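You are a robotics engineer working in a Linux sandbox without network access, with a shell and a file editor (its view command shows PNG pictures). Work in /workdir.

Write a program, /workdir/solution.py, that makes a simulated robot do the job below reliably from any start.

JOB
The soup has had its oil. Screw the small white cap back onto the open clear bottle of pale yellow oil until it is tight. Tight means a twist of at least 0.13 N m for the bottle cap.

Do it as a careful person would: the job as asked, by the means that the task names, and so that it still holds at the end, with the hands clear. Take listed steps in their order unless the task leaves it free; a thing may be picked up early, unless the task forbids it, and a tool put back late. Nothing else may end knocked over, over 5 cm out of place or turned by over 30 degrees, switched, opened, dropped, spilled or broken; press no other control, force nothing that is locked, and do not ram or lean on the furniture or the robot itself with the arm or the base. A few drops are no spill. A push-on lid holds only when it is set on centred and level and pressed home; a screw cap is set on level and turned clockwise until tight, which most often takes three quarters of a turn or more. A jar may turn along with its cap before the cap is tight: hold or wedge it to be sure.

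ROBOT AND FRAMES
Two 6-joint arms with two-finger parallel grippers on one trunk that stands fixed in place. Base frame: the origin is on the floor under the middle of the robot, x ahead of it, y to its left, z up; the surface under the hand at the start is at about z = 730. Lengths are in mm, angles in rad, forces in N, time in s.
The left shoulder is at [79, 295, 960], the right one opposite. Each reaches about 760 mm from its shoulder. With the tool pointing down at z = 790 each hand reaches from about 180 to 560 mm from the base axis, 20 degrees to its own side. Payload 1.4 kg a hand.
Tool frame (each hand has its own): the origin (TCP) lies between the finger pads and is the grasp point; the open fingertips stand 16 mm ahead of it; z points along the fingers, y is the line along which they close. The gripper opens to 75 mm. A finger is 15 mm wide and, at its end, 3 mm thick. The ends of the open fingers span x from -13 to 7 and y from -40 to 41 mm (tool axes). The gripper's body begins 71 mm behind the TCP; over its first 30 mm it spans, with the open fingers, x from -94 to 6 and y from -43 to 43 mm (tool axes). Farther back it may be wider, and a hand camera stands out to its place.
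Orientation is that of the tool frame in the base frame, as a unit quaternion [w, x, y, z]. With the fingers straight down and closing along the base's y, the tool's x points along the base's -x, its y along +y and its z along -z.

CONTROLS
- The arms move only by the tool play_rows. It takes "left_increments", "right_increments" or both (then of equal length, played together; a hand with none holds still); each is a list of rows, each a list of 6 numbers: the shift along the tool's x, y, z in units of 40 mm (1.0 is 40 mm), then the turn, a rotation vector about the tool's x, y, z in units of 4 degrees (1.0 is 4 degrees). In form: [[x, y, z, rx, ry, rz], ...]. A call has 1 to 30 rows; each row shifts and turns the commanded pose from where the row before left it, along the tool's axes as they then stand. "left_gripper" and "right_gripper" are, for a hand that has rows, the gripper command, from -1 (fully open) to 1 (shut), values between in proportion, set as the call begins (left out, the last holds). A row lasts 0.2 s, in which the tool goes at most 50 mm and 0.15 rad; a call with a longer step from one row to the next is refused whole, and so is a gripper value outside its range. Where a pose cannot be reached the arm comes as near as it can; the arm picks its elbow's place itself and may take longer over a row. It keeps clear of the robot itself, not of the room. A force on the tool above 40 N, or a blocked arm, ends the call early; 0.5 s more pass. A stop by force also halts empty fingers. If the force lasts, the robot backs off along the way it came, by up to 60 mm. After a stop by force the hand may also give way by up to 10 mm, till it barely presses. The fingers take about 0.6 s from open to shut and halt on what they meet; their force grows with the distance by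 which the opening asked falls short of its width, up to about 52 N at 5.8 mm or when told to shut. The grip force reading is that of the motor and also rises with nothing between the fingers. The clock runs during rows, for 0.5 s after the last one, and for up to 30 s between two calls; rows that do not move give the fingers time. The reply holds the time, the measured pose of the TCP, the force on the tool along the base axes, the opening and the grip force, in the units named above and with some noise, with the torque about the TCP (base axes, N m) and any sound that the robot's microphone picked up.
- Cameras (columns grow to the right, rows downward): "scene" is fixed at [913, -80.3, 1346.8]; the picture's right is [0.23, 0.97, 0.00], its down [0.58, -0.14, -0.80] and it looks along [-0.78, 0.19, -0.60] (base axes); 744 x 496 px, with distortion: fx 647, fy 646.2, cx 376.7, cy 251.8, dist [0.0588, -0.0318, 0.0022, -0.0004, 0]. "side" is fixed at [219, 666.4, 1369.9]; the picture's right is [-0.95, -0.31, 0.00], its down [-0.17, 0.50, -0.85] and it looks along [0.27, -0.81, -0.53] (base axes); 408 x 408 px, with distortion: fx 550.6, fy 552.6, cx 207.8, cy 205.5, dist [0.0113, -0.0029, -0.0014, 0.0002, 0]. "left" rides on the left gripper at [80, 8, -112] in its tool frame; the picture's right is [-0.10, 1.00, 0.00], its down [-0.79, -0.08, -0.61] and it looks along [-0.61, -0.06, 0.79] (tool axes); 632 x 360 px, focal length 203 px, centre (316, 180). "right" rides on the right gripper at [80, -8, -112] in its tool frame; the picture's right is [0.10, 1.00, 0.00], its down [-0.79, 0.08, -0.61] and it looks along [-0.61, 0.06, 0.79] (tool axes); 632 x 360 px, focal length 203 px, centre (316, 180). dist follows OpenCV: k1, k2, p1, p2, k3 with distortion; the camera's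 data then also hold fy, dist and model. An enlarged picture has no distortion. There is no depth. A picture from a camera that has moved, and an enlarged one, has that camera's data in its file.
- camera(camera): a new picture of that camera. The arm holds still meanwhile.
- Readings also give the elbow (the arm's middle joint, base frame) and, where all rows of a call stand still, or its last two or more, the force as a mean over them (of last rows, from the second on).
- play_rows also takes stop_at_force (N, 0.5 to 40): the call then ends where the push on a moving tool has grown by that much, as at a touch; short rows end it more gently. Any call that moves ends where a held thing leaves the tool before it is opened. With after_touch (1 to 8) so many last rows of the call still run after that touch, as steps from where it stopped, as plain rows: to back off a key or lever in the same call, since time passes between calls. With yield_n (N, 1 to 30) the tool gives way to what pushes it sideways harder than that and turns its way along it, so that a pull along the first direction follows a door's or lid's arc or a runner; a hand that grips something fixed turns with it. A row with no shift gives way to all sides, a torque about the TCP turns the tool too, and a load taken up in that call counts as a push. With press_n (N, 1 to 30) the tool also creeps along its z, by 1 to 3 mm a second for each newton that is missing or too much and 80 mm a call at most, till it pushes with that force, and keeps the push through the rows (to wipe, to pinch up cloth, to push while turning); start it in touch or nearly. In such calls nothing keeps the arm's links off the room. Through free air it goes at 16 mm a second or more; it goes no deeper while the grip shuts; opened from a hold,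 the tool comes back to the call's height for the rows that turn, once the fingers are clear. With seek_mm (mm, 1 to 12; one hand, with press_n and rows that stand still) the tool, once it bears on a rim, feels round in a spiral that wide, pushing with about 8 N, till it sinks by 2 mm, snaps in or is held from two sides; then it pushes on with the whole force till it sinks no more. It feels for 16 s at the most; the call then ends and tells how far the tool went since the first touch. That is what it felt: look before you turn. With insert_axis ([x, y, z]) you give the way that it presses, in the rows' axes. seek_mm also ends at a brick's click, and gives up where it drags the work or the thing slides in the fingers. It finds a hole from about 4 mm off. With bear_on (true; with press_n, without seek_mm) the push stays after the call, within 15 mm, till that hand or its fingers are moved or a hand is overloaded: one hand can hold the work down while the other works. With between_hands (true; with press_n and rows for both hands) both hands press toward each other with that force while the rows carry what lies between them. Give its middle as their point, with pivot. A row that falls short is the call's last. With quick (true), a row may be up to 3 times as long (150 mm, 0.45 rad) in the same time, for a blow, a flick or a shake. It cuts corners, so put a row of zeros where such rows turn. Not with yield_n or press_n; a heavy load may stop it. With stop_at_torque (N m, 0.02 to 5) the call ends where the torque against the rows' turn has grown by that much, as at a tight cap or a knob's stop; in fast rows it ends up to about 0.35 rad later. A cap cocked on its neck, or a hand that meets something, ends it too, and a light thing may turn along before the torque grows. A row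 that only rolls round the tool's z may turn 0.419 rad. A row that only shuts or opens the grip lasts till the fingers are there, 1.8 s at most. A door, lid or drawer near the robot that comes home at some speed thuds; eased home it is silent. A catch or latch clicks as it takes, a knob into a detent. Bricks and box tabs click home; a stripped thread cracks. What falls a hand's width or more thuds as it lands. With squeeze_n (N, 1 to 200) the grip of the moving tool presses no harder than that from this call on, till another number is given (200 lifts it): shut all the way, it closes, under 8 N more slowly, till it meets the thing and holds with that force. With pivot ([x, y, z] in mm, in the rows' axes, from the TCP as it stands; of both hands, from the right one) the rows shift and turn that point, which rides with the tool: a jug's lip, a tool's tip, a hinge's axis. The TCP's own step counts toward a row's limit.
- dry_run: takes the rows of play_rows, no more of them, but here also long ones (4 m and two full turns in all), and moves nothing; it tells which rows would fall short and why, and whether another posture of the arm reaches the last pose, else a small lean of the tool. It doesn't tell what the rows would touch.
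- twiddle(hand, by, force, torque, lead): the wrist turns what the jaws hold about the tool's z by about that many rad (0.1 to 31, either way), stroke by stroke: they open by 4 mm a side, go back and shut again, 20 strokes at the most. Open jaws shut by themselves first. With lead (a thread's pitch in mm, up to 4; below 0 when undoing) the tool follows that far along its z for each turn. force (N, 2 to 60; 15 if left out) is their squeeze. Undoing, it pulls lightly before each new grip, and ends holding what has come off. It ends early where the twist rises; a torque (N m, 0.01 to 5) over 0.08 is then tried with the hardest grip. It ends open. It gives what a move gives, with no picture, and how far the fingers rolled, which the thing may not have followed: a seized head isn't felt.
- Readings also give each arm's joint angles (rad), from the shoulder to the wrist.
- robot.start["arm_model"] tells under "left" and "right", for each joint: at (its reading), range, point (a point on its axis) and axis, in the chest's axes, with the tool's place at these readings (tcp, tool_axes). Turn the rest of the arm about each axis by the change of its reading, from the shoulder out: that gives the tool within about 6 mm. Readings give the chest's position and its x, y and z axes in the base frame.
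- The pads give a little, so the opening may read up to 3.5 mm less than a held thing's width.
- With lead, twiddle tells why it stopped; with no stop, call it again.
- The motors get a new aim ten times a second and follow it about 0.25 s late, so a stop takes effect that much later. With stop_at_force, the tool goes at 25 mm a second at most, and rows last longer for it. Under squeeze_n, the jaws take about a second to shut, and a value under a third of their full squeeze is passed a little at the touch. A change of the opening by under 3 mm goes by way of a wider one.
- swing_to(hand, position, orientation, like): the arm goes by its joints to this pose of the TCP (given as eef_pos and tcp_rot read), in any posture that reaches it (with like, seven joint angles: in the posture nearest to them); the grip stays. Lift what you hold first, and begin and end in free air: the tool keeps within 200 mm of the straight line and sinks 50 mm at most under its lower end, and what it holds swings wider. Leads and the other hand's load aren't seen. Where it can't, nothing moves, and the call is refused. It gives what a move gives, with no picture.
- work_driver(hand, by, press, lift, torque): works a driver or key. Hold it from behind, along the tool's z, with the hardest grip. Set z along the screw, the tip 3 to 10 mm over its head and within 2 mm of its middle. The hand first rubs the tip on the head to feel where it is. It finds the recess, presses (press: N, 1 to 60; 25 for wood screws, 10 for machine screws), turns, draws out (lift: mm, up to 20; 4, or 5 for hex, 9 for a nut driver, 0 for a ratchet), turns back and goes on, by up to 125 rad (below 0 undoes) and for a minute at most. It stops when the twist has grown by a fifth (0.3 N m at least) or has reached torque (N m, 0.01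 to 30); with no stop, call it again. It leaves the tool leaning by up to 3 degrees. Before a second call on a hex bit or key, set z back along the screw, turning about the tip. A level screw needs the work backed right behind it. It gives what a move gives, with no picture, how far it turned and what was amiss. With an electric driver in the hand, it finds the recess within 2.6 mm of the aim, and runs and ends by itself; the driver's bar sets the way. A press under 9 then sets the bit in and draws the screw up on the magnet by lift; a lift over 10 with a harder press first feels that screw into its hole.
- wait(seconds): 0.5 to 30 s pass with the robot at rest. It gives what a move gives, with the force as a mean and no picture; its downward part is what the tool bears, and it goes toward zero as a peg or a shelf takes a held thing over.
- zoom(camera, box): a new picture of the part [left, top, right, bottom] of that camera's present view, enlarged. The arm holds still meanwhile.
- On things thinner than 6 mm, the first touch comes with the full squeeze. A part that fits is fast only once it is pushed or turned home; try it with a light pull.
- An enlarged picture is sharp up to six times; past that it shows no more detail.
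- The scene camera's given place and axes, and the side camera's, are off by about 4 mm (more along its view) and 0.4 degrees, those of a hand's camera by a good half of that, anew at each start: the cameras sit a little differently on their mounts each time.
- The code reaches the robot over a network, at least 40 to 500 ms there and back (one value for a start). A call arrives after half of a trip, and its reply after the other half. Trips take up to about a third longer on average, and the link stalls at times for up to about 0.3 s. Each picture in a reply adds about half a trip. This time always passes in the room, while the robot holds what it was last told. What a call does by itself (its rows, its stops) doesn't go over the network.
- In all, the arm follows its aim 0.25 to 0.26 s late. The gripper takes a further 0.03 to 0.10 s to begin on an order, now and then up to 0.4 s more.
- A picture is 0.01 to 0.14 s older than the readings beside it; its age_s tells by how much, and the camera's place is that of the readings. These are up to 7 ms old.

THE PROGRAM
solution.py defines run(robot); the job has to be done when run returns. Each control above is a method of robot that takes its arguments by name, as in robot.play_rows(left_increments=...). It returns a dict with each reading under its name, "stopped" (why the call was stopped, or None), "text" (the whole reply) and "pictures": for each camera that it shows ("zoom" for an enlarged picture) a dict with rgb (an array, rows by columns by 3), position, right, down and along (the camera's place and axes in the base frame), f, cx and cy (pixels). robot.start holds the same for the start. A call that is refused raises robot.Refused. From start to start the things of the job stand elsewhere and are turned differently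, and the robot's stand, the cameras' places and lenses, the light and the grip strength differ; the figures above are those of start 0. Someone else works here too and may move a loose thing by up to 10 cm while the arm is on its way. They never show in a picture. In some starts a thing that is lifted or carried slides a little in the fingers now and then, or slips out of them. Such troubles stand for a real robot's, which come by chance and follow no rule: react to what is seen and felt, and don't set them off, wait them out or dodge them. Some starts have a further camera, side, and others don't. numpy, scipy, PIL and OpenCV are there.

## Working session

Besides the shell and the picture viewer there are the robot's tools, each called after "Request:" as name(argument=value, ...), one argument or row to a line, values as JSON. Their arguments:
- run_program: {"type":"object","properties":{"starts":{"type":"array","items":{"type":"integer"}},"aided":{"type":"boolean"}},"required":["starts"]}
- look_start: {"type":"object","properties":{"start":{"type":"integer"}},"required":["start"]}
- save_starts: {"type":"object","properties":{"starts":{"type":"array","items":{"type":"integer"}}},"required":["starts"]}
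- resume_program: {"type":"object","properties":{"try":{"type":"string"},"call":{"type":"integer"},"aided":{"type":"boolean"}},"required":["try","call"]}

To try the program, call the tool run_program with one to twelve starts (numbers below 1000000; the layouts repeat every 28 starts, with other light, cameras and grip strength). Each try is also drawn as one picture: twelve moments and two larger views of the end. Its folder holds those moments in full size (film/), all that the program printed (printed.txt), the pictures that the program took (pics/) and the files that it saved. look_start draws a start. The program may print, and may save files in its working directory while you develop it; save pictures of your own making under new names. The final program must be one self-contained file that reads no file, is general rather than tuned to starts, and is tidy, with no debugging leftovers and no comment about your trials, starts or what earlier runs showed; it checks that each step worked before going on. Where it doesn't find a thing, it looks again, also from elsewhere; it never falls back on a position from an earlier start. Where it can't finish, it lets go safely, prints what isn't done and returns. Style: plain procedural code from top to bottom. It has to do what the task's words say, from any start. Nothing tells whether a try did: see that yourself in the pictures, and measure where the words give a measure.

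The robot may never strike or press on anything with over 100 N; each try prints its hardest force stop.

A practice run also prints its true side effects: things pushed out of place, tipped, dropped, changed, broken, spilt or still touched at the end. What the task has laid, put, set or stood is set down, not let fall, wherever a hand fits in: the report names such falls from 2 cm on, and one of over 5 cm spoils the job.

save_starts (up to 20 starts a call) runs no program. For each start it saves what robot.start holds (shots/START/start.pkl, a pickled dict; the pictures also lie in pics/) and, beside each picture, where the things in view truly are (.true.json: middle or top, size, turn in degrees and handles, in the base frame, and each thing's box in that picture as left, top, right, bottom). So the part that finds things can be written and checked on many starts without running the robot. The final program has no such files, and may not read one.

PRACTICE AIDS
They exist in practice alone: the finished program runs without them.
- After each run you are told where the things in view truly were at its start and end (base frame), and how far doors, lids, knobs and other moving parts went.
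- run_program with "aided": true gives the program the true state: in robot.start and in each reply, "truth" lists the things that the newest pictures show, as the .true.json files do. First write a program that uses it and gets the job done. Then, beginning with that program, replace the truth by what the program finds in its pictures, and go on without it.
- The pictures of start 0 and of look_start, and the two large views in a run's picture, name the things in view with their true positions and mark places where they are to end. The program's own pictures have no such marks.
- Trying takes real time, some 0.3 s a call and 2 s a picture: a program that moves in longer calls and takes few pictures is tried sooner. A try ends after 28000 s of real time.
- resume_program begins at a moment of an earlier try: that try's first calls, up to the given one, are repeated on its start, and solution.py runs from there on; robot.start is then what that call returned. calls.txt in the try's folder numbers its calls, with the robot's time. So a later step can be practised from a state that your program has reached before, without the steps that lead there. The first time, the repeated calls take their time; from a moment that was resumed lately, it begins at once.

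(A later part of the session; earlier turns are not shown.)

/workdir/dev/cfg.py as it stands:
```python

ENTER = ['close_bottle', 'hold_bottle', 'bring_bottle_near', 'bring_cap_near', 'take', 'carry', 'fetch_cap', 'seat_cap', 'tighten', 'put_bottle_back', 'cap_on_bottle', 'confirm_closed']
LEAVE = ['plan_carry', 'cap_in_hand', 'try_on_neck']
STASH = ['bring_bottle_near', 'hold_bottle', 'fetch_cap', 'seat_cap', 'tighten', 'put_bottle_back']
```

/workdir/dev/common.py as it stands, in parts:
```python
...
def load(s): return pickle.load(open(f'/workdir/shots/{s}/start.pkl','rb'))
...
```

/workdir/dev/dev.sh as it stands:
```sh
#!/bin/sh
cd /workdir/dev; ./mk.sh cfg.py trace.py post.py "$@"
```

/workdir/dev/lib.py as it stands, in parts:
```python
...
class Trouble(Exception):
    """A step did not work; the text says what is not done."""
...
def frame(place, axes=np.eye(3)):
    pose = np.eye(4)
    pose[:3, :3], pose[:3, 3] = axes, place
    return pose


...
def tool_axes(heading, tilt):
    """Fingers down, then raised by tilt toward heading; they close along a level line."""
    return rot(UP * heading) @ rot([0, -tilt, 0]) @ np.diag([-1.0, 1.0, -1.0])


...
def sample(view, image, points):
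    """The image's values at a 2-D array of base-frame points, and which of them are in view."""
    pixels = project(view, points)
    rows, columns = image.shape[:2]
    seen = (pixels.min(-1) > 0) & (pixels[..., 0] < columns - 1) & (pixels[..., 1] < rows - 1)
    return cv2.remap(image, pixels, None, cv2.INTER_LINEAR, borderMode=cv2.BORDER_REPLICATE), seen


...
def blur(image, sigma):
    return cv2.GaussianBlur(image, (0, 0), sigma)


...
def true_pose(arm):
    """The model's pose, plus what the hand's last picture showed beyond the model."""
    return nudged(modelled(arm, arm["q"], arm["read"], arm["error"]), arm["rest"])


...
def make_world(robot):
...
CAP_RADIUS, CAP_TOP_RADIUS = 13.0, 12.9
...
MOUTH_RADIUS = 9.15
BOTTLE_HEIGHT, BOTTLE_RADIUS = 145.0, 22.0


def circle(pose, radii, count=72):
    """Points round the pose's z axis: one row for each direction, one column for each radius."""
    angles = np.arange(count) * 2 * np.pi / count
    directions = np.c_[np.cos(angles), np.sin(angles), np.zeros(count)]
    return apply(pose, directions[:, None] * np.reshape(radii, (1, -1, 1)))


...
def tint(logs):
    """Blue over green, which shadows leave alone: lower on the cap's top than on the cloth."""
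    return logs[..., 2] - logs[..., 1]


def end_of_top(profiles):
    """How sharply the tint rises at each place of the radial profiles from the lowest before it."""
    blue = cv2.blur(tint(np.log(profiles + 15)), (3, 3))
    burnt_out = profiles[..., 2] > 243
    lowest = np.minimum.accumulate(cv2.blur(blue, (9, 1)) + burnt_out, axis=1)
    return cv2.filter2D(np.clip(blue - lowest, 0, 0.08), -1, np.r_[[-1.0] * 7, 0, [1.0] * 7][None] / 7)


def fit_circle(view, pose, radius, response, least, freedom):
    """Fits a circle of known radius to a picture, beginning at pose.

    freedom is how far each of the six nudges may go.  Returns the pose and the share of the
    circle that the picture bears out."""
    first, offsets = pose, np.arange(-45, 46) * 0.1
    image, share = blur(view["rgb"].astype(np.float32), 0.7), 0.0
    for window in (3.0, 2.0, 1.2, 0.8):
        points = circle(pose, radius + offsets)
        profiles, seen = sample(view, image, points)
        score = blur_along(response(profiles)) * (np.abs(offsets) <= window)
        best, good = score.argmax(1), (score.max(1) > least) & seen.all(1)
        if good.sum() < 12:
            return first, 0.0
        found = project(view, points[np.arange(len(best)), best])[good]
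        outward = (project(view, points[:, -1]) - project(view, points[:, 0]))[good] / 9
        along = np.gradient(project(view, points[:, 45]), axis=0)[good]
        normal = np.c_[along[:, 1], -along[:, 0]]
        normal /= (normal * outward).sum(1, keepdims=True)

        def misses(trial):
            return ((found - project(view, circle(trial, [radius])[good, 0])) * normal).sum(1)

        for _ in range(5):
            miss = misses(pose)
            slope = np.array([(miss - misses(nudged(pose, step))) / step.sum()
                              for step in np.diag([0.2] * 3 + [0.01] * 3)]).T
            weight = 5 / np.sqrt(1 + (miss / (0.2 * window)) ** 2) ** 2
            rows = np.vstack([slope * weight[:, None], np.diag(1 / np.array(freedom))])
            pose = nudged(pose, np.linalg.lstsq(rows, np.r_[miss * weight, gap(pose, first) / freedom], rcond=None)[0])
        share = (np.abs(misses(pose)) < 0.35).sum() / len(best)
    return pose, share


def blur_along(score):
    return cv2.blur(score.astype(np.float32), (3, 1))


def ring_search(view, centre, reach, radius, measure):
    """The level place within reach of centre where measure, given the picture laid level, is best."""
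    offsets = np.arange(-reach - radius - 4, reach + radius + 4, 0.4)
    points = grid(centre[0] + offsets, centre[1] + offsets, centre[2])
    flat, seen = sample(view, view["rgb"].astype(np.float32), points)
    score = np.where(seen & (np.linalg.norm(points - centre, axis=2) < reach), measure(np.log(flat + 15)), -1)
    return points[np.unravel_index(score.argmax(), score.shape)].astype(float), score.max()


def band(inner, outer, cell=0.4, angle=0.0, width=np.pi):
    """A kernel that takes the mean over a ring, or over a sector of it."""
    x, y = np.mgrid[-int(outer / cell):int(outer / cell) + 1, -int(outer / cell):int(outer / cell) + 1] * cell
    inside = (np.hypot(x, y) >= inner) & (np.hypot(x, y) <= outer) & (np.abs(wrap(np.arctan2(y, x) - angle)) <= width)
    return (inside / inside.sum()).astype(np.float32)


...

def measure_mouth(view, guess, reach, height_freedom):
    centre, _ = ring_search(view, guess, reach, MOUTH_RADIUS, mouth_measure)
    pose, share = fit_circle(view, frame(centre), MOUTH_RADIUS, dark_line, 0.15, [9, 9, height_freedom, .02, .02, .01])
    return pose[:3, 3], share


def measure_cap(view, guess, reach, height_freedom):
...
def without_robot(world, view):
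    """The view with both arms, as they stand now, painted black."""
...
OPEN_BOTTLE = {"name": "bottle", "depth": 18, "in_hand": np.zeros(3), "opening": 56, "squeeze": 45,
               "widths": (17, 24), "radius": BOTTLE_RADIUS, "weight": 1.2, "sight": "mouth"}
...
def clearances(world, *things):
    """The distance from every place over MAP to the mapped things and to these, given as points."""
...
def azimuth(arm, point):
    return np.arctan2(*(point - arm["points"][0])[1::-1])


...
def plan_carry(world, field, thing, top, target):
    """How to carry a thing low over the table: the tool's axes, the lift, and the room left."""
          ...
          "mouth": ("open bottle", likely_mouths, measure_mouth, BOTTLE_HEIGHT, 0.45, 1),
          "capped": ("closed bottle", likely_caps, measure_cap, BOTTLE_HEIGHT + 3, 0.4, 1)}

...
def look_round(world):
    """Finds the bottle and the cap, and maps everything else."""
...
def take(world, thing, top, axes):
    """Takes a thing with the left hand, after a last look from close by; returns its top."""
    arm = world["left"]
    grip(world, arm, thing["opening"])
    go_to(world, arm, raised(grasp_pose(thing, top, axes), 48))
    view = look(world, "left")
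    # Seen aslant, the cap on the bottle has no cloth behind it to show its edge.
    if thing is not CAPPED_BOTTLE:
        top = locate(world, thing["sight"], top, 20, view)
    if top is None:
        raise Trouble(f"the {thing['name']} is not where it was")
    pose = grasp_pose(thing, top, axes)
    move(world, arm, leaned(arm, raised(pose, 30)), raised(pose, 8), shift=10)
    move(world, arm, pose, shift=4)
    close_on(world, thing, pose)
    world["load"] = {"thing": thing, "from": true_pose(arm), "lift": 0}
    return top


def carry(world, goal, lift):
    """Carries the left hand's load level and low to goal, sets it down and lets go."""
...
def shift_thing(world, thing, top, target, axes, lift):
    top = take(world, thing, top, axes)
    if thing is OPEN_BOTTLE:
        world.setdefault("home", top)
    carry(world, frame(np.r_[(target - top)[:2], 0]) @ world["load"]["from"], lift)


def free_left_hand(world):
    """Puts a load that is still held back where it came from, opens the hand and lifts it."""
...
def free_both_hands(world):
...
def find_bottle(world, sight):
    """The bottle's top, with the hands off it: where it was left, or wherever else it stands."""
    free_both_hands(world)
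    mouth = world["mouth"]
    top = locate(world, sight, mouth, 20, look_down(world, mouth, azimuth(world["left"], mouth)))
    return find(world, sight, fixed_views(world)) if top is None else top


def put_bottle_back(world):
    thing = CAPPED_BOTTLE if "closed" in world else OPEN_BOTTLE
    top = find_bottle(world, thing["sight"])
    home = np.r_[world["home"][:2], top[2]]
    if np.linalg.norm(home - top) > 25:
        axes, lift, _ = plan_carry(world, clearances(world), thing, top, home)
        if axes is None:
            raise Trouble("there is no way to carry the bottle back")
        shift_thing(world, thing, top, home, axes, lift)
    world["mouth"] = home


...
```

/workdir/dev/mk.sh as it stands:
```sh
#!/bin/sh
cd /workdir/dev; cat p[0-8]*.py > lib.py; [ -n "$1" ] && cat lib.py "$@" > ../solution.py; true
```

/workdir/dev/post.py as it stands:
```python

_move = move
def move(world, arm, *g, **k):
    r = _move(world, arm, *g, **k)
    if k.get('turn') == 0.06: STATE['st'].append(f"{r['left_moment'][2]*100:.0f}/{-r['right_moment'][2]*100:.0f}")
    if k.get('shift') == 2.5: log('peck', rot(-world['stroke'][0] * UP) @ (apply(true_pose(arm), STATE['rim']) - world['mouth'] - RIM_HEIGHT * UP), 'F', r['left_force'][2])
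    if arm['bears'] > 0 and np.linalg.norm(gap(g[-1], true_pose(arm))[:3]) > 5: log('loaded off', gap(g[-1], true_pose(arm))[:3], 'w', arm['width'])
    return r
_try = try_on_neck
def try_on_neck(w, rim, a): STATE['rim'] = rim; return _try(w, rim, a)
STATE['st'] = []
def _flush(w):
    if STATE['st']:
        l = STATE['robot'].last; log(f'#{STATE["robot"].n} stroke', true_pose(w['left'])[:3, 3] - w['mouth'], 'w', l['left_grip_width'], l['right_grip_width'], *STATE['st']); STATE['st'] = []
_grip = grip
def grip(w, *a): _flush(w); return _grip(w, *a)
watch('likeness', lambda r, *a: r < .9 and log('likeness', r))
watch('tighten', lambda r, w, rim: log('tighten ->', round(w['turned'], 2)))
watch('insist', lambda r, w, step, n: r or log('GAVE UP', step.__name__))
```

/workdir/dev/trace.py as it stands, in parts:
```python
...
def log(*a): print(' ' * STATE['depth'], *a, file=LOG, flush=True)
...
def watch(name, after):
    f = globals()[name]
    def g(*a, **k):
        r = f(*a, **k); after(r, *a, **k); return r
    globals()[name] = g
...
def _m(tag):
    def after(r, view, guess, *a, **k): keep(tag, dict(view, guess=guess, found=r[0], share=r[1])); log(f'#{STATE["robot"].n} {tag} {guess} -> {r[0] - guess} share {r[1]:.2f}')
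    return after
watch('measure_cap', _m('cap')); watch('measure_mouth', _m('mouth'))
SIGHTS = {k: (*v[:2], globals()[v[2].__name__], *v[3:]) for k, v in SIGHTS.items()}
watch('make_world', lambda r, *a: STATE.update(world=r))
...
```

```bash
cd /workdir/dev; cat > t37.py <<'EOF'
import glob,re,pickle,sys,numpy as np
from multiprocessing import Pool
import lib
from lib import *
np.set_printoptions(precision=1, suppress=True, linewidth=220)
old=lib.tint
def mk(th):
    def new(logs):
        b=logs[...,2]-logs[...,1]
        return np.where(b<th,0.15,b).astype(np.float32)
    return new
def one(d):
    R=[]
    try: V=pickle.load(open(d+'/views.pkl','rb'))
    except Exception: return R
    for t,v in V:
        if re.fullmatch(r'\d+cap',t) and 'guess' in v:
            g=v['guess']; inhand=g[2]>900; reach,fr=(6,1.0) if inhand else (15,.7)
            out=[]
            for f in (old,mk(-.14),mk(-.2)):
                lib.tint=f; p,s=measure_cap(v,g,reach,fr); out.append((round(float(s),2),p-g))
            R.append((d.split('/')[-1],t,g,out))
    return R
if __name__=='__main__':
    R=sum(Pool(2).map(one,sorted(glob.glob('/workdir/runs/04[789]*_start*')+glob.glob('/workdir/runs/05[24]*_start*'))),[])
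    pickle.dump(R,open('/tmp/t37.pkl','wb')); print(len(R))
    for d,t,g,o in R:
        if max(s for s,_ in o)>=.3 and (max(abs(o[0][0]-s) for s,_ in o)>.12 or max(np.linalg.norm(o[0][1]-p) for _,p in o)>1):
            print(d,t,g,*[f'| {s} {p}' for s,p in o])
EOF
time python3 t37.py 2>&1 | cut -c1-220 | head -90
cat > e23.py <<'EOF'

def job(robot):
    world = make_world(robot)
    world["first views"] = [without_robot(world, view) for view in world["views"]]
    look_round(world)
    left, top = world["left"], world["mouth"]
    top = take(world, OPEN_BOTTLE, top, tool_axes(azimuth(left, top), 0))
    carry(world, frame([0, 25 if top[1] > 30 else 42, 0]) @ world["load"]["from"], 18)
    free_left_hand(world)
    free_both_hands(world)
EOF
./dev.sh e23.py
```

```text
556
047_start329274 73cap [343.3  37.5 927.4] | 0.68 [-1.   2.1 -0.2] | 0.47 [-0.2  2.4  0.1] | 0.68 [-1.   2.1 -0.2]
048_start28020 72cap [ 582.  -192.   744.8] | 0.1 [6.3 1.9 0. ] | 0.32 [4.8 4.1 0.1] | 0.1 [6.3 1.9 0. ]
048_start28020 74cap [ 644.  -255.   744.8] | 0.1 [11.1 -1.7  0. ] | 0.31 [-2.7 -3.3  0. ] | 0.1 [11.1 -1.7  0. ]
048_start28020 189cap [382.5 103.7 927.8] | 0.81 [ 1.  -1.  -0.4] | 0.6 [ 0.8 -1.2 -0.1] | 0.76 [ 0.9 -1.1 -0.2]
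049_start371216 116cap [375.4 101.  878. ] | 0.92 [ 0.  0. -0.] | 0.28 [-1.2 -4.2 -0.1] | 0.92 [ 0.   0.1 -0.1]
052_start470156 68cap [333.    8.4 927.7] | 0.65 [-0.2 -1.3 -1.9] | 0.49 [-0.8 -2.3 -0.8] | 0.65 [-0.2 -1.3 -1.9]
052_start470156 144cap [333.3   7.2 878. ] | 0.86 [ 4.5  5.7 -0.6] | 0.47 [ 2.4  1.  -0.1] | 0.39 [ 2.3  0.7 -0. ]
054_start409614 185cap [501.7  11.2 878. ] | 0.29 [-9.9  6.4 -0.1] | 0.36 [-2.   0.5  0.5] | 0.29 [-2.6 -1.1  0.5]
054_start409614 196cap [507.  11. 878.] | 0.17 [-5.9 -0.6  0. ] | 0.32 [-7.   0.4 -0.2] | 0.29 [-6.   0.2  0. ]
054_start690809 202cap [495.9 -77.8 878. ] | 0.1 [3.8 0.2 0. ] | 0.44 [ 3.4  1.8 -0. ] | 0.46 [ 4.1  1.3 -0.3]
real	3m7.459s
user	6m2.902s
sys	0m1.271s
```

Request:
run_program(
  starts=[238,109845],
)

```text
start 238: the program ran to its end; ended at 82 s after 33 calls; force stops 0; side effects: none; picture: runs/056_start238/film.png
truly, at the start (base frame, mm): almond oil bottle middle [394.0, 61.0, 802.0], turned -158.0 degrees; marrow piece middle [461.0, -141.0, 825.0], turned 90.0 degrees; green pepper piece middle [489.0, -102.0, 824.0], turned 90.0 degrees; cabbage piece middle [505.0, -74.0, 825.0], turned 90.0 degrees; tomato piece middle [484.0, -145.0, 821.0], turned 90.0 degrees; marrow piece middle [500.0, -123.0, 823.0], turned 90.0 degrees; onion piece middle [521.0, -55.0, 823.0], turned 90.0 degrees; cabbage piece middle [518.0, -100.0, 825.0], turned 90.0 degrees; green pepper piece middle [520.0, -114.0, 825.0], turned 90.0 degrees; onion piece middle [528.0, -80.0, 823.0], turned 90.0 degrees; bottle cap middle [452.0, -256.0, 867.0], turned 87.0 degrees; marrow piece middle [498.0, -181.0, 824.0], turned 90.0 degrees; marrow piece middle [536.0, -110.0, 825.0], turned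 90.0 degrees; tomato piece middle [528.0, -143.0, 820.0], turned 90.0 degrees; marrow piece middle [558.0, -42.0, 825.0], turned 90.0 degrees; tomato piece middle [551.0, -90.0, 822.0], turned 90.0 degrees
truly, at the end (base frame, mm): almond oil bottle middle [394.0, 84.0, 802.0], turned -158.0 degrees; bottle cap middle [452.0, -256.0, 867.0], turned 87.0 degrees; salt shaker middle [410.0, 420.0, 774.0], turned 100.0 degrees; olive oil bottle middle [452.0, -256.0, 804.0], turned 87.0 degrees; pepper shaker middle [400.0, 500.0, 774.0], turned 70.0 degrees; marrow piece middle [498.0, -181.0, 824.0], turned 90.0 degrees; marrow piece middle [516.0, -201.0, 825.0], turned 90.0 degrees; marrow piece middle [461.0, -141.0, 825.0], turned 90.0 degrees; tomato piece middle [484.0, -145.0, 821.0], turned 90.0 degrees; onion piece middle [526.0, -178.0, 823.0], turned 90.0 degrees; marrow piece middle [550.0, -196.0, 822.0], turned 90.0 degrees; cabbage piece middle [555.0, -178.0, 826.0], turned 90.0 degrees; marrow piece middle [500.0, -123.0, 823.0], turned 90.0 degrees; steel ladle middle [504.0, -449.0, 742.0], turned -126.0 degrees; tomato piece middle [528.0, -143.0, 820.0], turned 90.0 degrees; green pepper piece middle [489.0, -102.0, 824.0], turned 90.0 degrees

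start 109845: the program ran to its end; ended at 83 s after 34 calls; force stops 0; side effects: none; picture: runs/056_start109845/film.png
truly, at the start (base frame, mm): almond oil bottle middle [394.0, 6.0, 802.0], turned -35.0 degrees; marrow piece middle [461.0, -191.0, 825.0], turned 90.0 degrees; green pepper piece middle [489.0, -152.0, 824.0], turned 90.0 degrees; cabbage piece middle [505.0, -124.0, 825.0], turned 90.0 degrees; tomato piece middle [484.0, -195.0, 821.0], turned 90.0 degrees; marrow piece middle [500.0, -173.0, 823.0], turned 90.0 degrees; onion piece middle [521.0, -105.0, 823.0], turned 90.0 degrees; cabbage piece middle [518.0, -150.0, 825.0], turned 90.0 degrees; onion piece middle [528.0, -130.0, 823.0], turned 90.0 degrees; bottle cap middle [452.0, -306.0, 867.0], turned 87.0 degrees; marrow piece middle [498.0, -231.0, 824.0], turned 90.0 degrees; marrow piece middle [536.0, -160.0, 825.0], turned 90.0 degrees; marrow piece middle [558.0, -92.0, 825.0], turned 90.0 degrees; tomato piece middle [528.0, -193.0, 820.0], turned 90.0 degrees; pumpkin piece middle [556.0, -112.0, 822.0], turned 90.0 degrees; tomato piece middle [551.0, -140.0, 822.0], turned 90.0 degrees
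truly, at the end (base frame, mm): almond oil bottle middle [391.0, 47.0, 802.0], turned -32.0 degrees; bottle cap middle [452.0, -306.0, 867.0], turned 87.0 degrees; salt shaker middle [410.0, 370.0, 774.0], turned 100.0 degrees; olive oil bottle middle [452.0, -306.0, 804.0], turned 87.0 degrees; pepper shaker middle [400.0, 450.0, 774.0], turned 70.0 degrees; marrow piece middle [461.0, -191.0, 825.0], turned 90.0 degrees; marrow piece middle [498.0, -231.0, 824.0], turned 90.0 degrees; marrow piece middle [516.0, -251.0, 825.0], turned 90.0 degrees; tomato piece middle [484.0, -195.0, 821.0], turned 90.0 degrees; onion piece middle [526.0, -228.0, 823.0], turned 90.0 degrees; marrow piece middle [500.0, -173.0, 823.0], turned 90.0 degrees; marrow piece middle [550.0, -246.0, 822.0], turned 90.0 degrees; green pepper piece middle [489.0, -152.0, 824.0], turned 90.0 degrees; cabbage piece middle [555.0, -228.0, 826.0], turned 90.0 degrees; tomato piece middle [528.0, -193.0, 820.0], turned 90.0 degrees; cabbage piece middle [518.0, -150.0, 825.0], turned 90.0 degrees
```

```bash
cd /workdir/dev; cat > t38.py <<'EOF'
import glob,re,pickle,sys,numpy as np
from multiprocessing import Pool
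from lib import *
np.set_printoptions(precision=1, suppress=True, linewidth=220)
def lid_measure(flat, cell=0.4):
    flat = blur(flat, 0.4 / cell)
    middle, score = cv2.filter2D(flat, -1, band(0, 6, cell)), 0
    for angle in np.arange(8) * np.pi / 4:
        inner, edge, outer = (np.linalg.norm(cv2.filter2D(flat, -1, band(a, b, cell, angle, np.pi / 8)) - middle, axis=2)
                       for a, b in ((3, 7), (8, 10.5), (13, 15)))
        score = score + np.clip((outer - 2 * np.maximum(edge, inner)) / 0.2, -1, 1) / 8
    return score * (middle[..., 2] - middle[..., 1] > -0.25)
def one(d):
    R=[]
    try: V=pickle.load(open(d+'/views.pkl','rb'))
    except Exception: return R
    last=None
    for t,v in V:
        if re.fullmatch(r'\d+mouth',t) and v['share']>.5:
            g=np.r_[v['found'][:2],878]; c,s=ring_search(v,g,20,CAP_TOP_RADIUS,lid_measure); R.append(('open',d.split('/')[-1],t,round(float(s),2),c-g,v['share']))
        if re.fullmatch(r'\d+cap',t) and 'guess' in v and abs(v['guess'][2]-878)<1:
            g=v['guess']; c,s=ring_search(v,g,20,CAP_TOP_RADIUS,lid_measure)
            R.append(('good' if v['share']>.45 else 'unk',d.split('/')[-1],t,round(float(s),2),c-v['found'] if v['share']>.45 else c,round(v['share'],2)))
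    return R
if __name__=='__main__':
    R=sum(Pool(2).map(one,sorted(glob.glob('/workdir/runs/04[79]*_start*')+glob.glob('/workdir/runs/05[24]*_start*'))),[])
    for k in ('open','good'):
        S=sorted([r for r in R if r[0]==k],key=lambda r:r[3]); print(k,len(S),np.percentile([r[3] for r in S],[0,5,25,50,75,95,100]).round(2).tolist())
        for r in (S[-4:] if k=='open' else S[:6]): print('  ',r)
    D=np.array([r[4] for r in R if r[0]=='good']); print(D.mean(0),D.std(0),np.abs(D).max(0))
    home={'409614':(500,11),'528591':(537,-80),'690809':(497,-77),'37237':(471,-36),'409498':(576,-36)}
    pos,neg=[],[]
    for r in R:
        if r[0]=='unk':
            h=home.get(r[1].split('start')[1]); (pos if h and np.hypot(*(r[4][:2]-h))<12 else neg).append(r)
    for r in pos: print('pos',r[1:])
    print('neg',len(neg)); [print('  ',r[1:]) for r in sorted(neg,key=lambda r:-r[3])[:10]]
EOF
time python3 t38.py 2>&1 | cut -c1-220 | head -90
```

```text
open 230 [-0.03, 0.1, 0.33, 0.43, 0.55, 0.75, 1.0]
   ('open', '052_start697748', '67mouth', 0.88, array([-17.7,   8.3,   0. ]), np.float64(0.7083333333333334))
   ('open', '052_start697748', '86mouth', 0.88, array([-16.1,  11.1,   0. ]), np.float64(0.9583333333333334))
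   ('open', '049_start697748', '131mouth', 0.96, array([-18.5,   7.5,   0. ]), np.float64(0.7638888888888888))
   ('open', '049_start80014', '34mouth', 1.0, array([18.7,  3.9,  0. ]), np.float64(0.9166666666666666))
good 77 [0.15, 0.33, 0.57, 0.77, 0.89, 0.97, 1.0]
   ('good', '049_start164590', '152cap', 0.15, array([ 3.3, -0.7,  0.6]), np.float64(0.89))
   ('good', '052_start613357', '141cap', 0.29, array([-0. , -1. ,  0.6]), np.float64(0.82))
   ('good', '047_start613357', '138cap', 0.31, array([ 0. , -0.9,  0.5]), np.float64(0.82))
   ('good', '054_start409392', '133cap', 0.31, array([3.9, 0.8, 0.8]), np.float64(0.79))
   ('good', '054_start409614', '149cap', 0.33, array([-0.3, -2.4,  0.7]), np.float64(0.9))
   ('good', '052_start594369', '132cap', 0.35, array([3. , 1.3, 0.6]), np.float64(0.85))
[0.3 0.3 0.5] [1.8 2.3 0.3] [10.2 18.3  1.1]
pos ('054_start37237', '187cap', 1.0, array([469.4, -33.9, 878. ]), np.float64(0.19))
pos ('054_start409498', '266cap', 0.91, array([576.2, -35.5, 878. ]), np.float64(0.11))
pos ('054_start409614', '185cap', 1.0, array([498.8,  11.9, 878. ]), np.float64(0.28))
pos ('054_start409614', '190cap', 1.0, array([497.7,  10.9, 878. ]), np.float64(0.12))
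pos ('054_start409614', '196cap', 0.65, array([502.9,   9.7, 878. ]), np.float64(0.17))
pos ('054_start409614', '202cap', 0.58, array([502.1,   9.7, 878. ]), np.float64(0.31))
pos ('054_start409614', '211cap', 0.55, array([502.9,  15.7, 878. ]), np.float64(0.1))
pos ('054_start528591', '207cap', 0.93, array([536.5, -80.4, 878. ]), np.float64(0.07))
pos ('054_start690809', '202cap', 1.0, array([499.4, -75.9, 878. ]), np.float64(0.1))
neg 116
   ('054_start409614', '220cap', 0.84, array([614.1, 205.9, 878. ]), np.float64(0.25))
   ('054_start690809', '237cap', 0.78, array([619.5, 203.7, 878. ]), np.float64(0.12))
   ('054_start409614', '221cap', 0.76, array([571.7, 332.5, 878. ]), np.float64(0.0))
   ('054_start37237', '222cap', 0.75, array([575.5, 333.9, 878. ]), np.float64(0.0))
   ('054_start409498', '301cap', 0.74, array([578.3, 328.5, 878. ]), np.float64(0.0))
   ('054_start37237', '211cap', 0.7, array([389.3,  62.9, 878. ]), np.float64(0.17))
   ('054_start37237', '225cap', 0.69, array([630.3, 224.5, 878. ]), np.float64(0.35))
   ('054_start528591', '243cap', 0.65, array([638.1, 173.3, 878. ]), np.float64(0.26))
   ('054_start690809', '216cap', 0.65, array([675.9, 308.1, 878. ]), np.float64(0.06))
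   ('054_start409498', '291cap', 0.57, array([ 503.1, -275.9,  878. ]), np.float64(0.19))
real	1m4.272s
user	1m44.882s
sys	0m0.984s
```

```bash
cd /workdir/dev; python3 - <<'EOF'
s=open('t38.py').read()
s=s.replace("def one(d):","""def end_of_colour(profiles):
    logs = cv2.blur(np.log(profiles + 15), (3, 3))
    apart = np.linalg.norm(logs - np.median(logs[:, :10], axis=(0, 1)), axis=2)
    return cv2.filter2D(np.minimum(np.maximum.accumulate(apart, axis=1), 0.3), -1, np.r_[[-1.0] * 7, 0, [1.0] * 7][None] / 7)
RAD=float(sys.argv[1])
def closed(v,g):
    c,s=ring_search(v,g,20,CAP_TOP_RADIUS,lid_measure)
    p,s=fit_circle(v,frame(c),RAD,end_of_colour,0.06,[9,9,.7,.02,.02,.01])
    return p[:3,3],s
def one(d):""").replace("ring_search(v,g,20,CAP_TOP_RADIUS,lid_measure); R","closed(v,g); R").replace("c,s=ring_search(v,g,20,CAP_TOP_RADIUS,lid_measure)\n            R","c,s=closed(v,g)\n            R")
open('t39.py','w').write(s)
EOF
time python3 t39.py 12.2 2>&1 | cut -c1-220 | head -90
```

```text
open 230 [0.0, 0.0, 0.06, 0.12, 0.17, 0.25, 0.33]
   ('open', '052_start811736', '78mouth', 0.29, array([-20.7,   6.9,  -0. ]), np.float64(0.8888888888888888))
   ('open', '052_start697748', '67mouth', 0.31, array([-19.7,   8.4,   0.1]), np.float64(0.7083333333333334))
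   ('open', '049_start184132', '72mouth', 0.33, array([-19.7,   9.3,  -0.1]), np.float64(0.8333333333333334))
   ('open', '049_start697748', '131mouth', 0.33, array([-18.1,   8. ,  -0. ]), np.float64(0.7638888888888888))
good 77 [0.11, 0.37, 0.54, 0.62, 0.71, 0.82, 0.83]
   ('good', '054_start409614', '149cap', 0.11, array([-0.4, -1. ,  0.6]), np.float64(0.9))
   ('good', '054_start248117', '162cap', 0.14, array([-10.8,  18. ,   0.4]), np.float64(0.78))
   ('good', '047_start315939', '152cap', 0.28, array([-1.3,  0.1,  0.2]), np.float64(0.79))
   ('good', '049_start164590', '152cap', 0.32, array([2.1, 0.8, 0.3]), np.float64(0.89))
   ('good', '054_start308963', '120cap', 0.38, array([-1.1,  0.3,  0.4]), np.float64(0.81))
   ('good', '054_start409392', '133cap', 0.42, array([1.2, 0.5, 0.6]), np.float64(0.79))
[0.7 0.5 0.2] [1.4 2.1 0.3] [10.8 18.   0.9]
pos ('054_start37237', '187cap', 0.85, array([471.7, -34.7, 878. ]), np.float64(0.19))
pos ('054_start409498', '266cap', 0.82, array([575.4, -34.5, 878.7]), np.float64(0.11))
pos ('054_start409614', '185cap', 0.64, array([501.3,  11.2, 877.9]), np.float64(0.28))
pos ('054_start409614', '190cap', 0.15, array([497.4,  10.8, 878. ]), np.float64(0.12))
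pos ('054_start409614', '196cap', 0.33, array([500.2,  11.4, 878. ]), np.float64(0.17))
pos ('054_start409614', '202cap', 0.42, array([501.6,  12.2, 877.8]), np.float64(0.31))
pos ('054_start409614', '211cap', 0.11, array([503.2,  14.9, 878. ]), np.float64(0.1))
pos ('054_start528591', '207cap', 0.94, array([535.1, -79.4, 879.3]), np.float64(0.07))
pos ('054_start690809', '202cap', 0.83, array([500.4, -76.1, 877.9]), np.float64(0.1))
neg 116
   ('054_start37237', '210cap', 0.29, array([624.2, 206.9, 878.1]), np.float64(0.17))
   ('054_start528591', '225cap', 0.24, array([ 536.2, -106.3,  878. ]), np.float64(0.08))
   ('054_start528591', '244cap', 0.24, array([617.1, 226.2, 878.1]), np.float64(0.12))
   ('054_start690809', '234cap', 0.24, array([574.6, 179.2, 877.9]), np.float64(0.15))
   ('054_start37237', '200cap', 0.22, array([645.3, 184.3, 877.8]), np.float64(0.14))
   ('054_start37237', '211cap', 0.22, array([388. ,  62.2, 877.8]), np.float64(0.17))
   ('054_start37237', '201cap', 0.21, array([594.3,  49.8, 878.3]), np.float64(0.15))
   ('054_start409498', '277cap', 0.21, array([628., 245., 878.]), np.float64(0.15))
   ('054_start690809', '213cap', 0.21, array([ 679.3, -260.3,  878.1]), np.float64(0.14))
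   ('054_start409498', '278cap', 0.19, array([ 759.5, -191.8,  878. ]), np.float64(0.15))
real	1m24.981s
user	2m18.974s
sys	0m0.644s
```

```bash
cd /workdir/dev; cp lib.py lib_054.bak; python3 - <<'EOF'
def sub(f,a,b):
    s=open(f).read(); assert s.count(a)==1,(f,a,s.count(a)); open(f,'w').write(s.replace(a,b))
f='p5_see.py'
sub(f,'''BOTTLE_HEIGHT, BOTTLE_RADIUS = 145.0, 22.0
''','''BOTTLE_HEIGHT, BOTTLE_RADIUS = 145.0, 22.0
STEP_KERNEL = np.r_[[-1.0] * 7, 0, [1.0] * 7][None] / 7
''')
sub(f,'''    return cv2.filter2D(np.clip(blue - lowest, 0, 0.08), -1, np.r_[[-1.0] * 7, 0, [1.0] * 7][None] / 7)


def fit_circle(view, pose, radius, response, least, freedom):
    """Fits a circle of known radius to a picture, beginning at pose.

    freedom is how far each of the six nudges may go.  Returns the pose and the share of the
    circle that the picture bears out."""
    first, offsets = pose, np.arange(-45, 46) * 0.1
''','''    return cv2.filter2D(np.clip(blue - lowest, 0, 0.08), -1, STEP_KERNEL)


def end_of_colour(profiles):
    """How sharply each place of the radial profiles departs from the colour at their beginning."""
    logs = cv2.blur(np.log(profiles + 15), (3, 3))
    apart = np.linalg.norm(logs - np.median(logs[:, :10], axis=(0, 1)), axis=2)
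    return cv2.filter2D(np.minimum(np.maximum.accumulate(apart, axis=1), 0.3), -1, STEP_KERNEL)


def fit_circle(view, centre, radius, response, least, height_freedom):
    """Fits a nearly level circle of known radius to where the response passes least, beginning at centre.

    Returns its centre and the share of it that the picture bears out."""
    pose = first = frame(centre)
    offsets, freedom = np.arange(-45, 46) * 0.1, np.array([9, 9, height_freedom, 0.02, 0.02, 0.01])
''')
sub(f,'''        score = blur_along(response(profiles)) * (np.abs(offsets) <= window)''','''        score = cv2.blur(response(profiles).astype(np.float32), (3, 1)) * (np.abs(offsets) <= window)''')
sub(f,'''            return first, 0.0''','''            return centre, 0.0''')
sub(f,'''            weight = 5 / np.sqrt(1 + (miss / (0.2 * window)) ** 2) ** 2
            rows = np.vstack([slope * weight[:, None], np.diag(1 / np.array(freedom))])
''','''            weight = 5 / (1 + (miss / (0.2 * window)) ** 2)
            rows = np.vstack([slope * weight[:, None], np.diag(1 / freedom)])
''')
sub(f,'''    return pose, share


def blur_along(score):
    return cv2.blur(score.astype(np.float32), (3, 1))
''','''    return pose[:3, 3], share
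''')
sub(f,'''.astype(float), score.max()
''','''.astype(float)
''')
s=open(f).read(); i=s.index('def measure_mouth')
s=s[:i]+'''def plain_disc_measure(flat, cell=0.4):
    """High where an even, pale disc of the cap's size differs in colour from what lies round it."""
    flat = blur(flat, 0.4 / cell)
    middle, score = cv2.filter2D(flat, -1, band(0, 6, cell)), 0
    for angle in np.arange(8) * np.pi / 4:
        sectors = [cv2.filter2D(flat, -1, band(a, b, cell, angle, np.pi / 8)) for a, b in ((3, 7), (8, 10.5), (13, 15))]
        inner, edge, outer = np.linalg.norm(sectors - middle, axis=3)
        score = score + np.clip(outer - 2 * np.maximum(inner, edge), -0.2, 0.2)
    return score * (tint(middle) > -0.25)


def measure_mouth(view, guess, reach, height_freedom):
    centre = ring_search(view, guess, reach, MOUTH_RADIUS, mouth_measure)
    return fit_circle(view, centre, MOUTH_RADIUS, dark_line, 0.15, height_freedom)


def measure_cap(view, guess, reach, height_freedom):
    centres = [ring_search(view, guess, within, CAP_TOP_RADIUS, cap_measure) for within in (reach, 3)]
    fits = [fit_circle(view, centre, CAP_TOP_RADIUS, end_of_top, 0.015, height_freedom) for centre in centres]
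    point, share = max(fits, key=lambda fit: fit[1])
    # A cap that lies upside down shows its dark inside, and does not count.
    middle, rim = sample(view, view["rgb"], circle(frame(point), [5, CAP_TOP_RADIUS - 1]))[0].mean((0, 2))
    return point, share * (middle > 0.45 * rim)


def measure_screwed_cap(view, guess, reach, height_freedom):
    """The cap on the bottle may show against food instead of cloth; then any change of colour marks its edge."""
    point, share = measure_cap(view, guess, reach, height_freedom)
    if share >= 0.5:
        return point, share
    centre = ring_search(view, guess, reach, CAP_TOP_RADIUS, plain_disc_measure)
    fit = fit_circle(view, centre, CAP_TOP_RADIUS - 0.7, end_of_colour, 0.06, height_freedom)
    return fit if fit[1] > share else (point, share)


'''
open(f,'w').write(s)
f='p8_job.py'
sub(f,'("closed bottle", likely_caps, measure_cap,','("closed bottle", likely_caps, measure_screwed_cap,')
sub(f,"# Seen aslant, the cap on the bottle has no cloth behind it to show its edge.","# The closed bottle has just been measured from above, which is surer than this slanted view.")
sub(f,'''    top = find_bottle(world, thing["sight"])
    home = np.r_[world["home"][:2], top[2]]
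    if np.linalg.norm(home - top) > 25:
        axes, lift, _ = plan_carry(world, clearances(world), thing, top, home)
        if axes is None:
            raise Trouble("there is no way to carry the bottle back")
        shift_thing(world, thing, top, home, axes, lift)
    world["mouth"] = home
''','''    world["mouth"] = top = find_bottle(world, thing["sight"])
    home = np.r_[world["home"][:2], top[2]]
    if np.linalg.norm(home - top) < 25:
        return
    axes, lift, _ = plan_carry(world, clearances(world), thing, top, home)
    if axes is None:
        raise Trouble("there is no way to carry the bottle back")
    try:
        shift_thing(world, thing, top, home, axes, lift)
    finally:
        # Whether set down or slipped, the bottle is most likely under the hand.
        world["mouth"] = np.r_[true_pose(world["left"])[:2, 3], top[2]]
''')
EOF
python3 - <<'EOF'
s=open('/workdir/dev/trace.py').read()
s=s.replace("watch('measure_cap', _m('cap')); ","watch('measure_cap', _m('cap')); watch('measure_screwed_cap', lambda r, v, g, *a: log('screwed', r[0] - g, 'share', round(r[1], 2))); ")
s=s.replace("SIGHTS = {k: (*v[:2], globals()[v[2].__name__], *v[3:])","SIGHTS = {k: (*v[:2], globals()[v[2].__name__], *v[3:])")
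open('/workdir/dev/trace.py','w').write(s)
EOF
./dev.sh; awk 'length>120{print FILENAME": "FNR": "length}' p[0-8]*.py
cat > t40.py <<'EOF'
import glob,re,pickle,numpy as np
from lib import *
np.set_printoptions(precision=1, suppress=True, linewidth=220)
for d in sorted(glob.glob('/workdir/runs/054_start*')):
    L=open(d+'/log.txt').read(); n=int(re.search(r'#(\d+) t=\d+ confirm_closed',L).group(1))
    A=pickle.load(open(d+'/views.pkl','rb'))
    t,v=[(t,v) for t,v in A if re.fullmatch(r'\d+cap',t) and int(t[:-3])>n][0]
    p,s=measure_screwed_cap(v,v['guess'],20,.7)
    t2,m=[(t,v) for t,v in A if re.fullmatch(r'\d+mouth',t)][0]; q,r=measure_mouth(m,m['guess'],15,.7)
    print(d.split('start')[1],t,round(v['share'],2),p,round(s,2),'| mouth',q-m['found'],round(r-m['share'],2))
EOF
python3 t40.py
```

```text
210952 132cap 0.68 [319.2  47.7 877.9] 0.68 | mouth [ 0. -0. -0.] 0.0
248117 194cap 0.94 [478.8  58.4 877.6] 0.94 | mouth [ 0. -0. -0.] 0.0
308963 128cap 0.62 [328.3 -10.7 877.7] 0.62 | mouth [0. 0. 0.] 0.0
338749 146cap 0.94 [402.7  47.2 877. ] 0.94 | mouth [-0. -0. -0.] 0.0
37237 187cap 0.19 [471.7 -34.7 878. ] 0.85 | mouth [ 0. -0. -0.] 0.0
409392 141cap 0.93 [433.7  78.1 877.4] 0.93 | mouth [ 0. -0. -0.] 0.0
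409498 266cap 0.11 [575.4 -34.5 878.7] 0.82 | mouth [-0.  0.  0.] 0.0
409614 185cap 0.28 [501.3  11.2 877.9] 0.64 | mouth [ 0. -0. -0.] 0.0
493883 170cap 0.74 [414.3  27.  878. ] 0.74 | mouth [-0.  0.  0.] 0.0
528591 207cap 0.07 [535.1 -79.4 879.3] 0.94 | mouth [0. 0. 0.] 0.0
690809 202cap 0.1 [500.4 -76.1 877.9] 0.83 | mouth [-0.  0.  0.] 0.0
763346 195cap 0.5 [347.5 -92.4 877.9] 0.5 | mouth [0. 0. 0.] 0.0
```

```bash
cd /workdir/dev; ./dev.sh; python3 -c "
import random
random.seed(31337)
print([28*random.randrange(20,30000)+l for l in (2,7,21,25,26,12,18,20,22,23,24,27)])"
```

```text
[624430, 463295, 157213, 277505, 546110, 52120, 187030, 759156, 165502, 289263, 98640, 509599]
```

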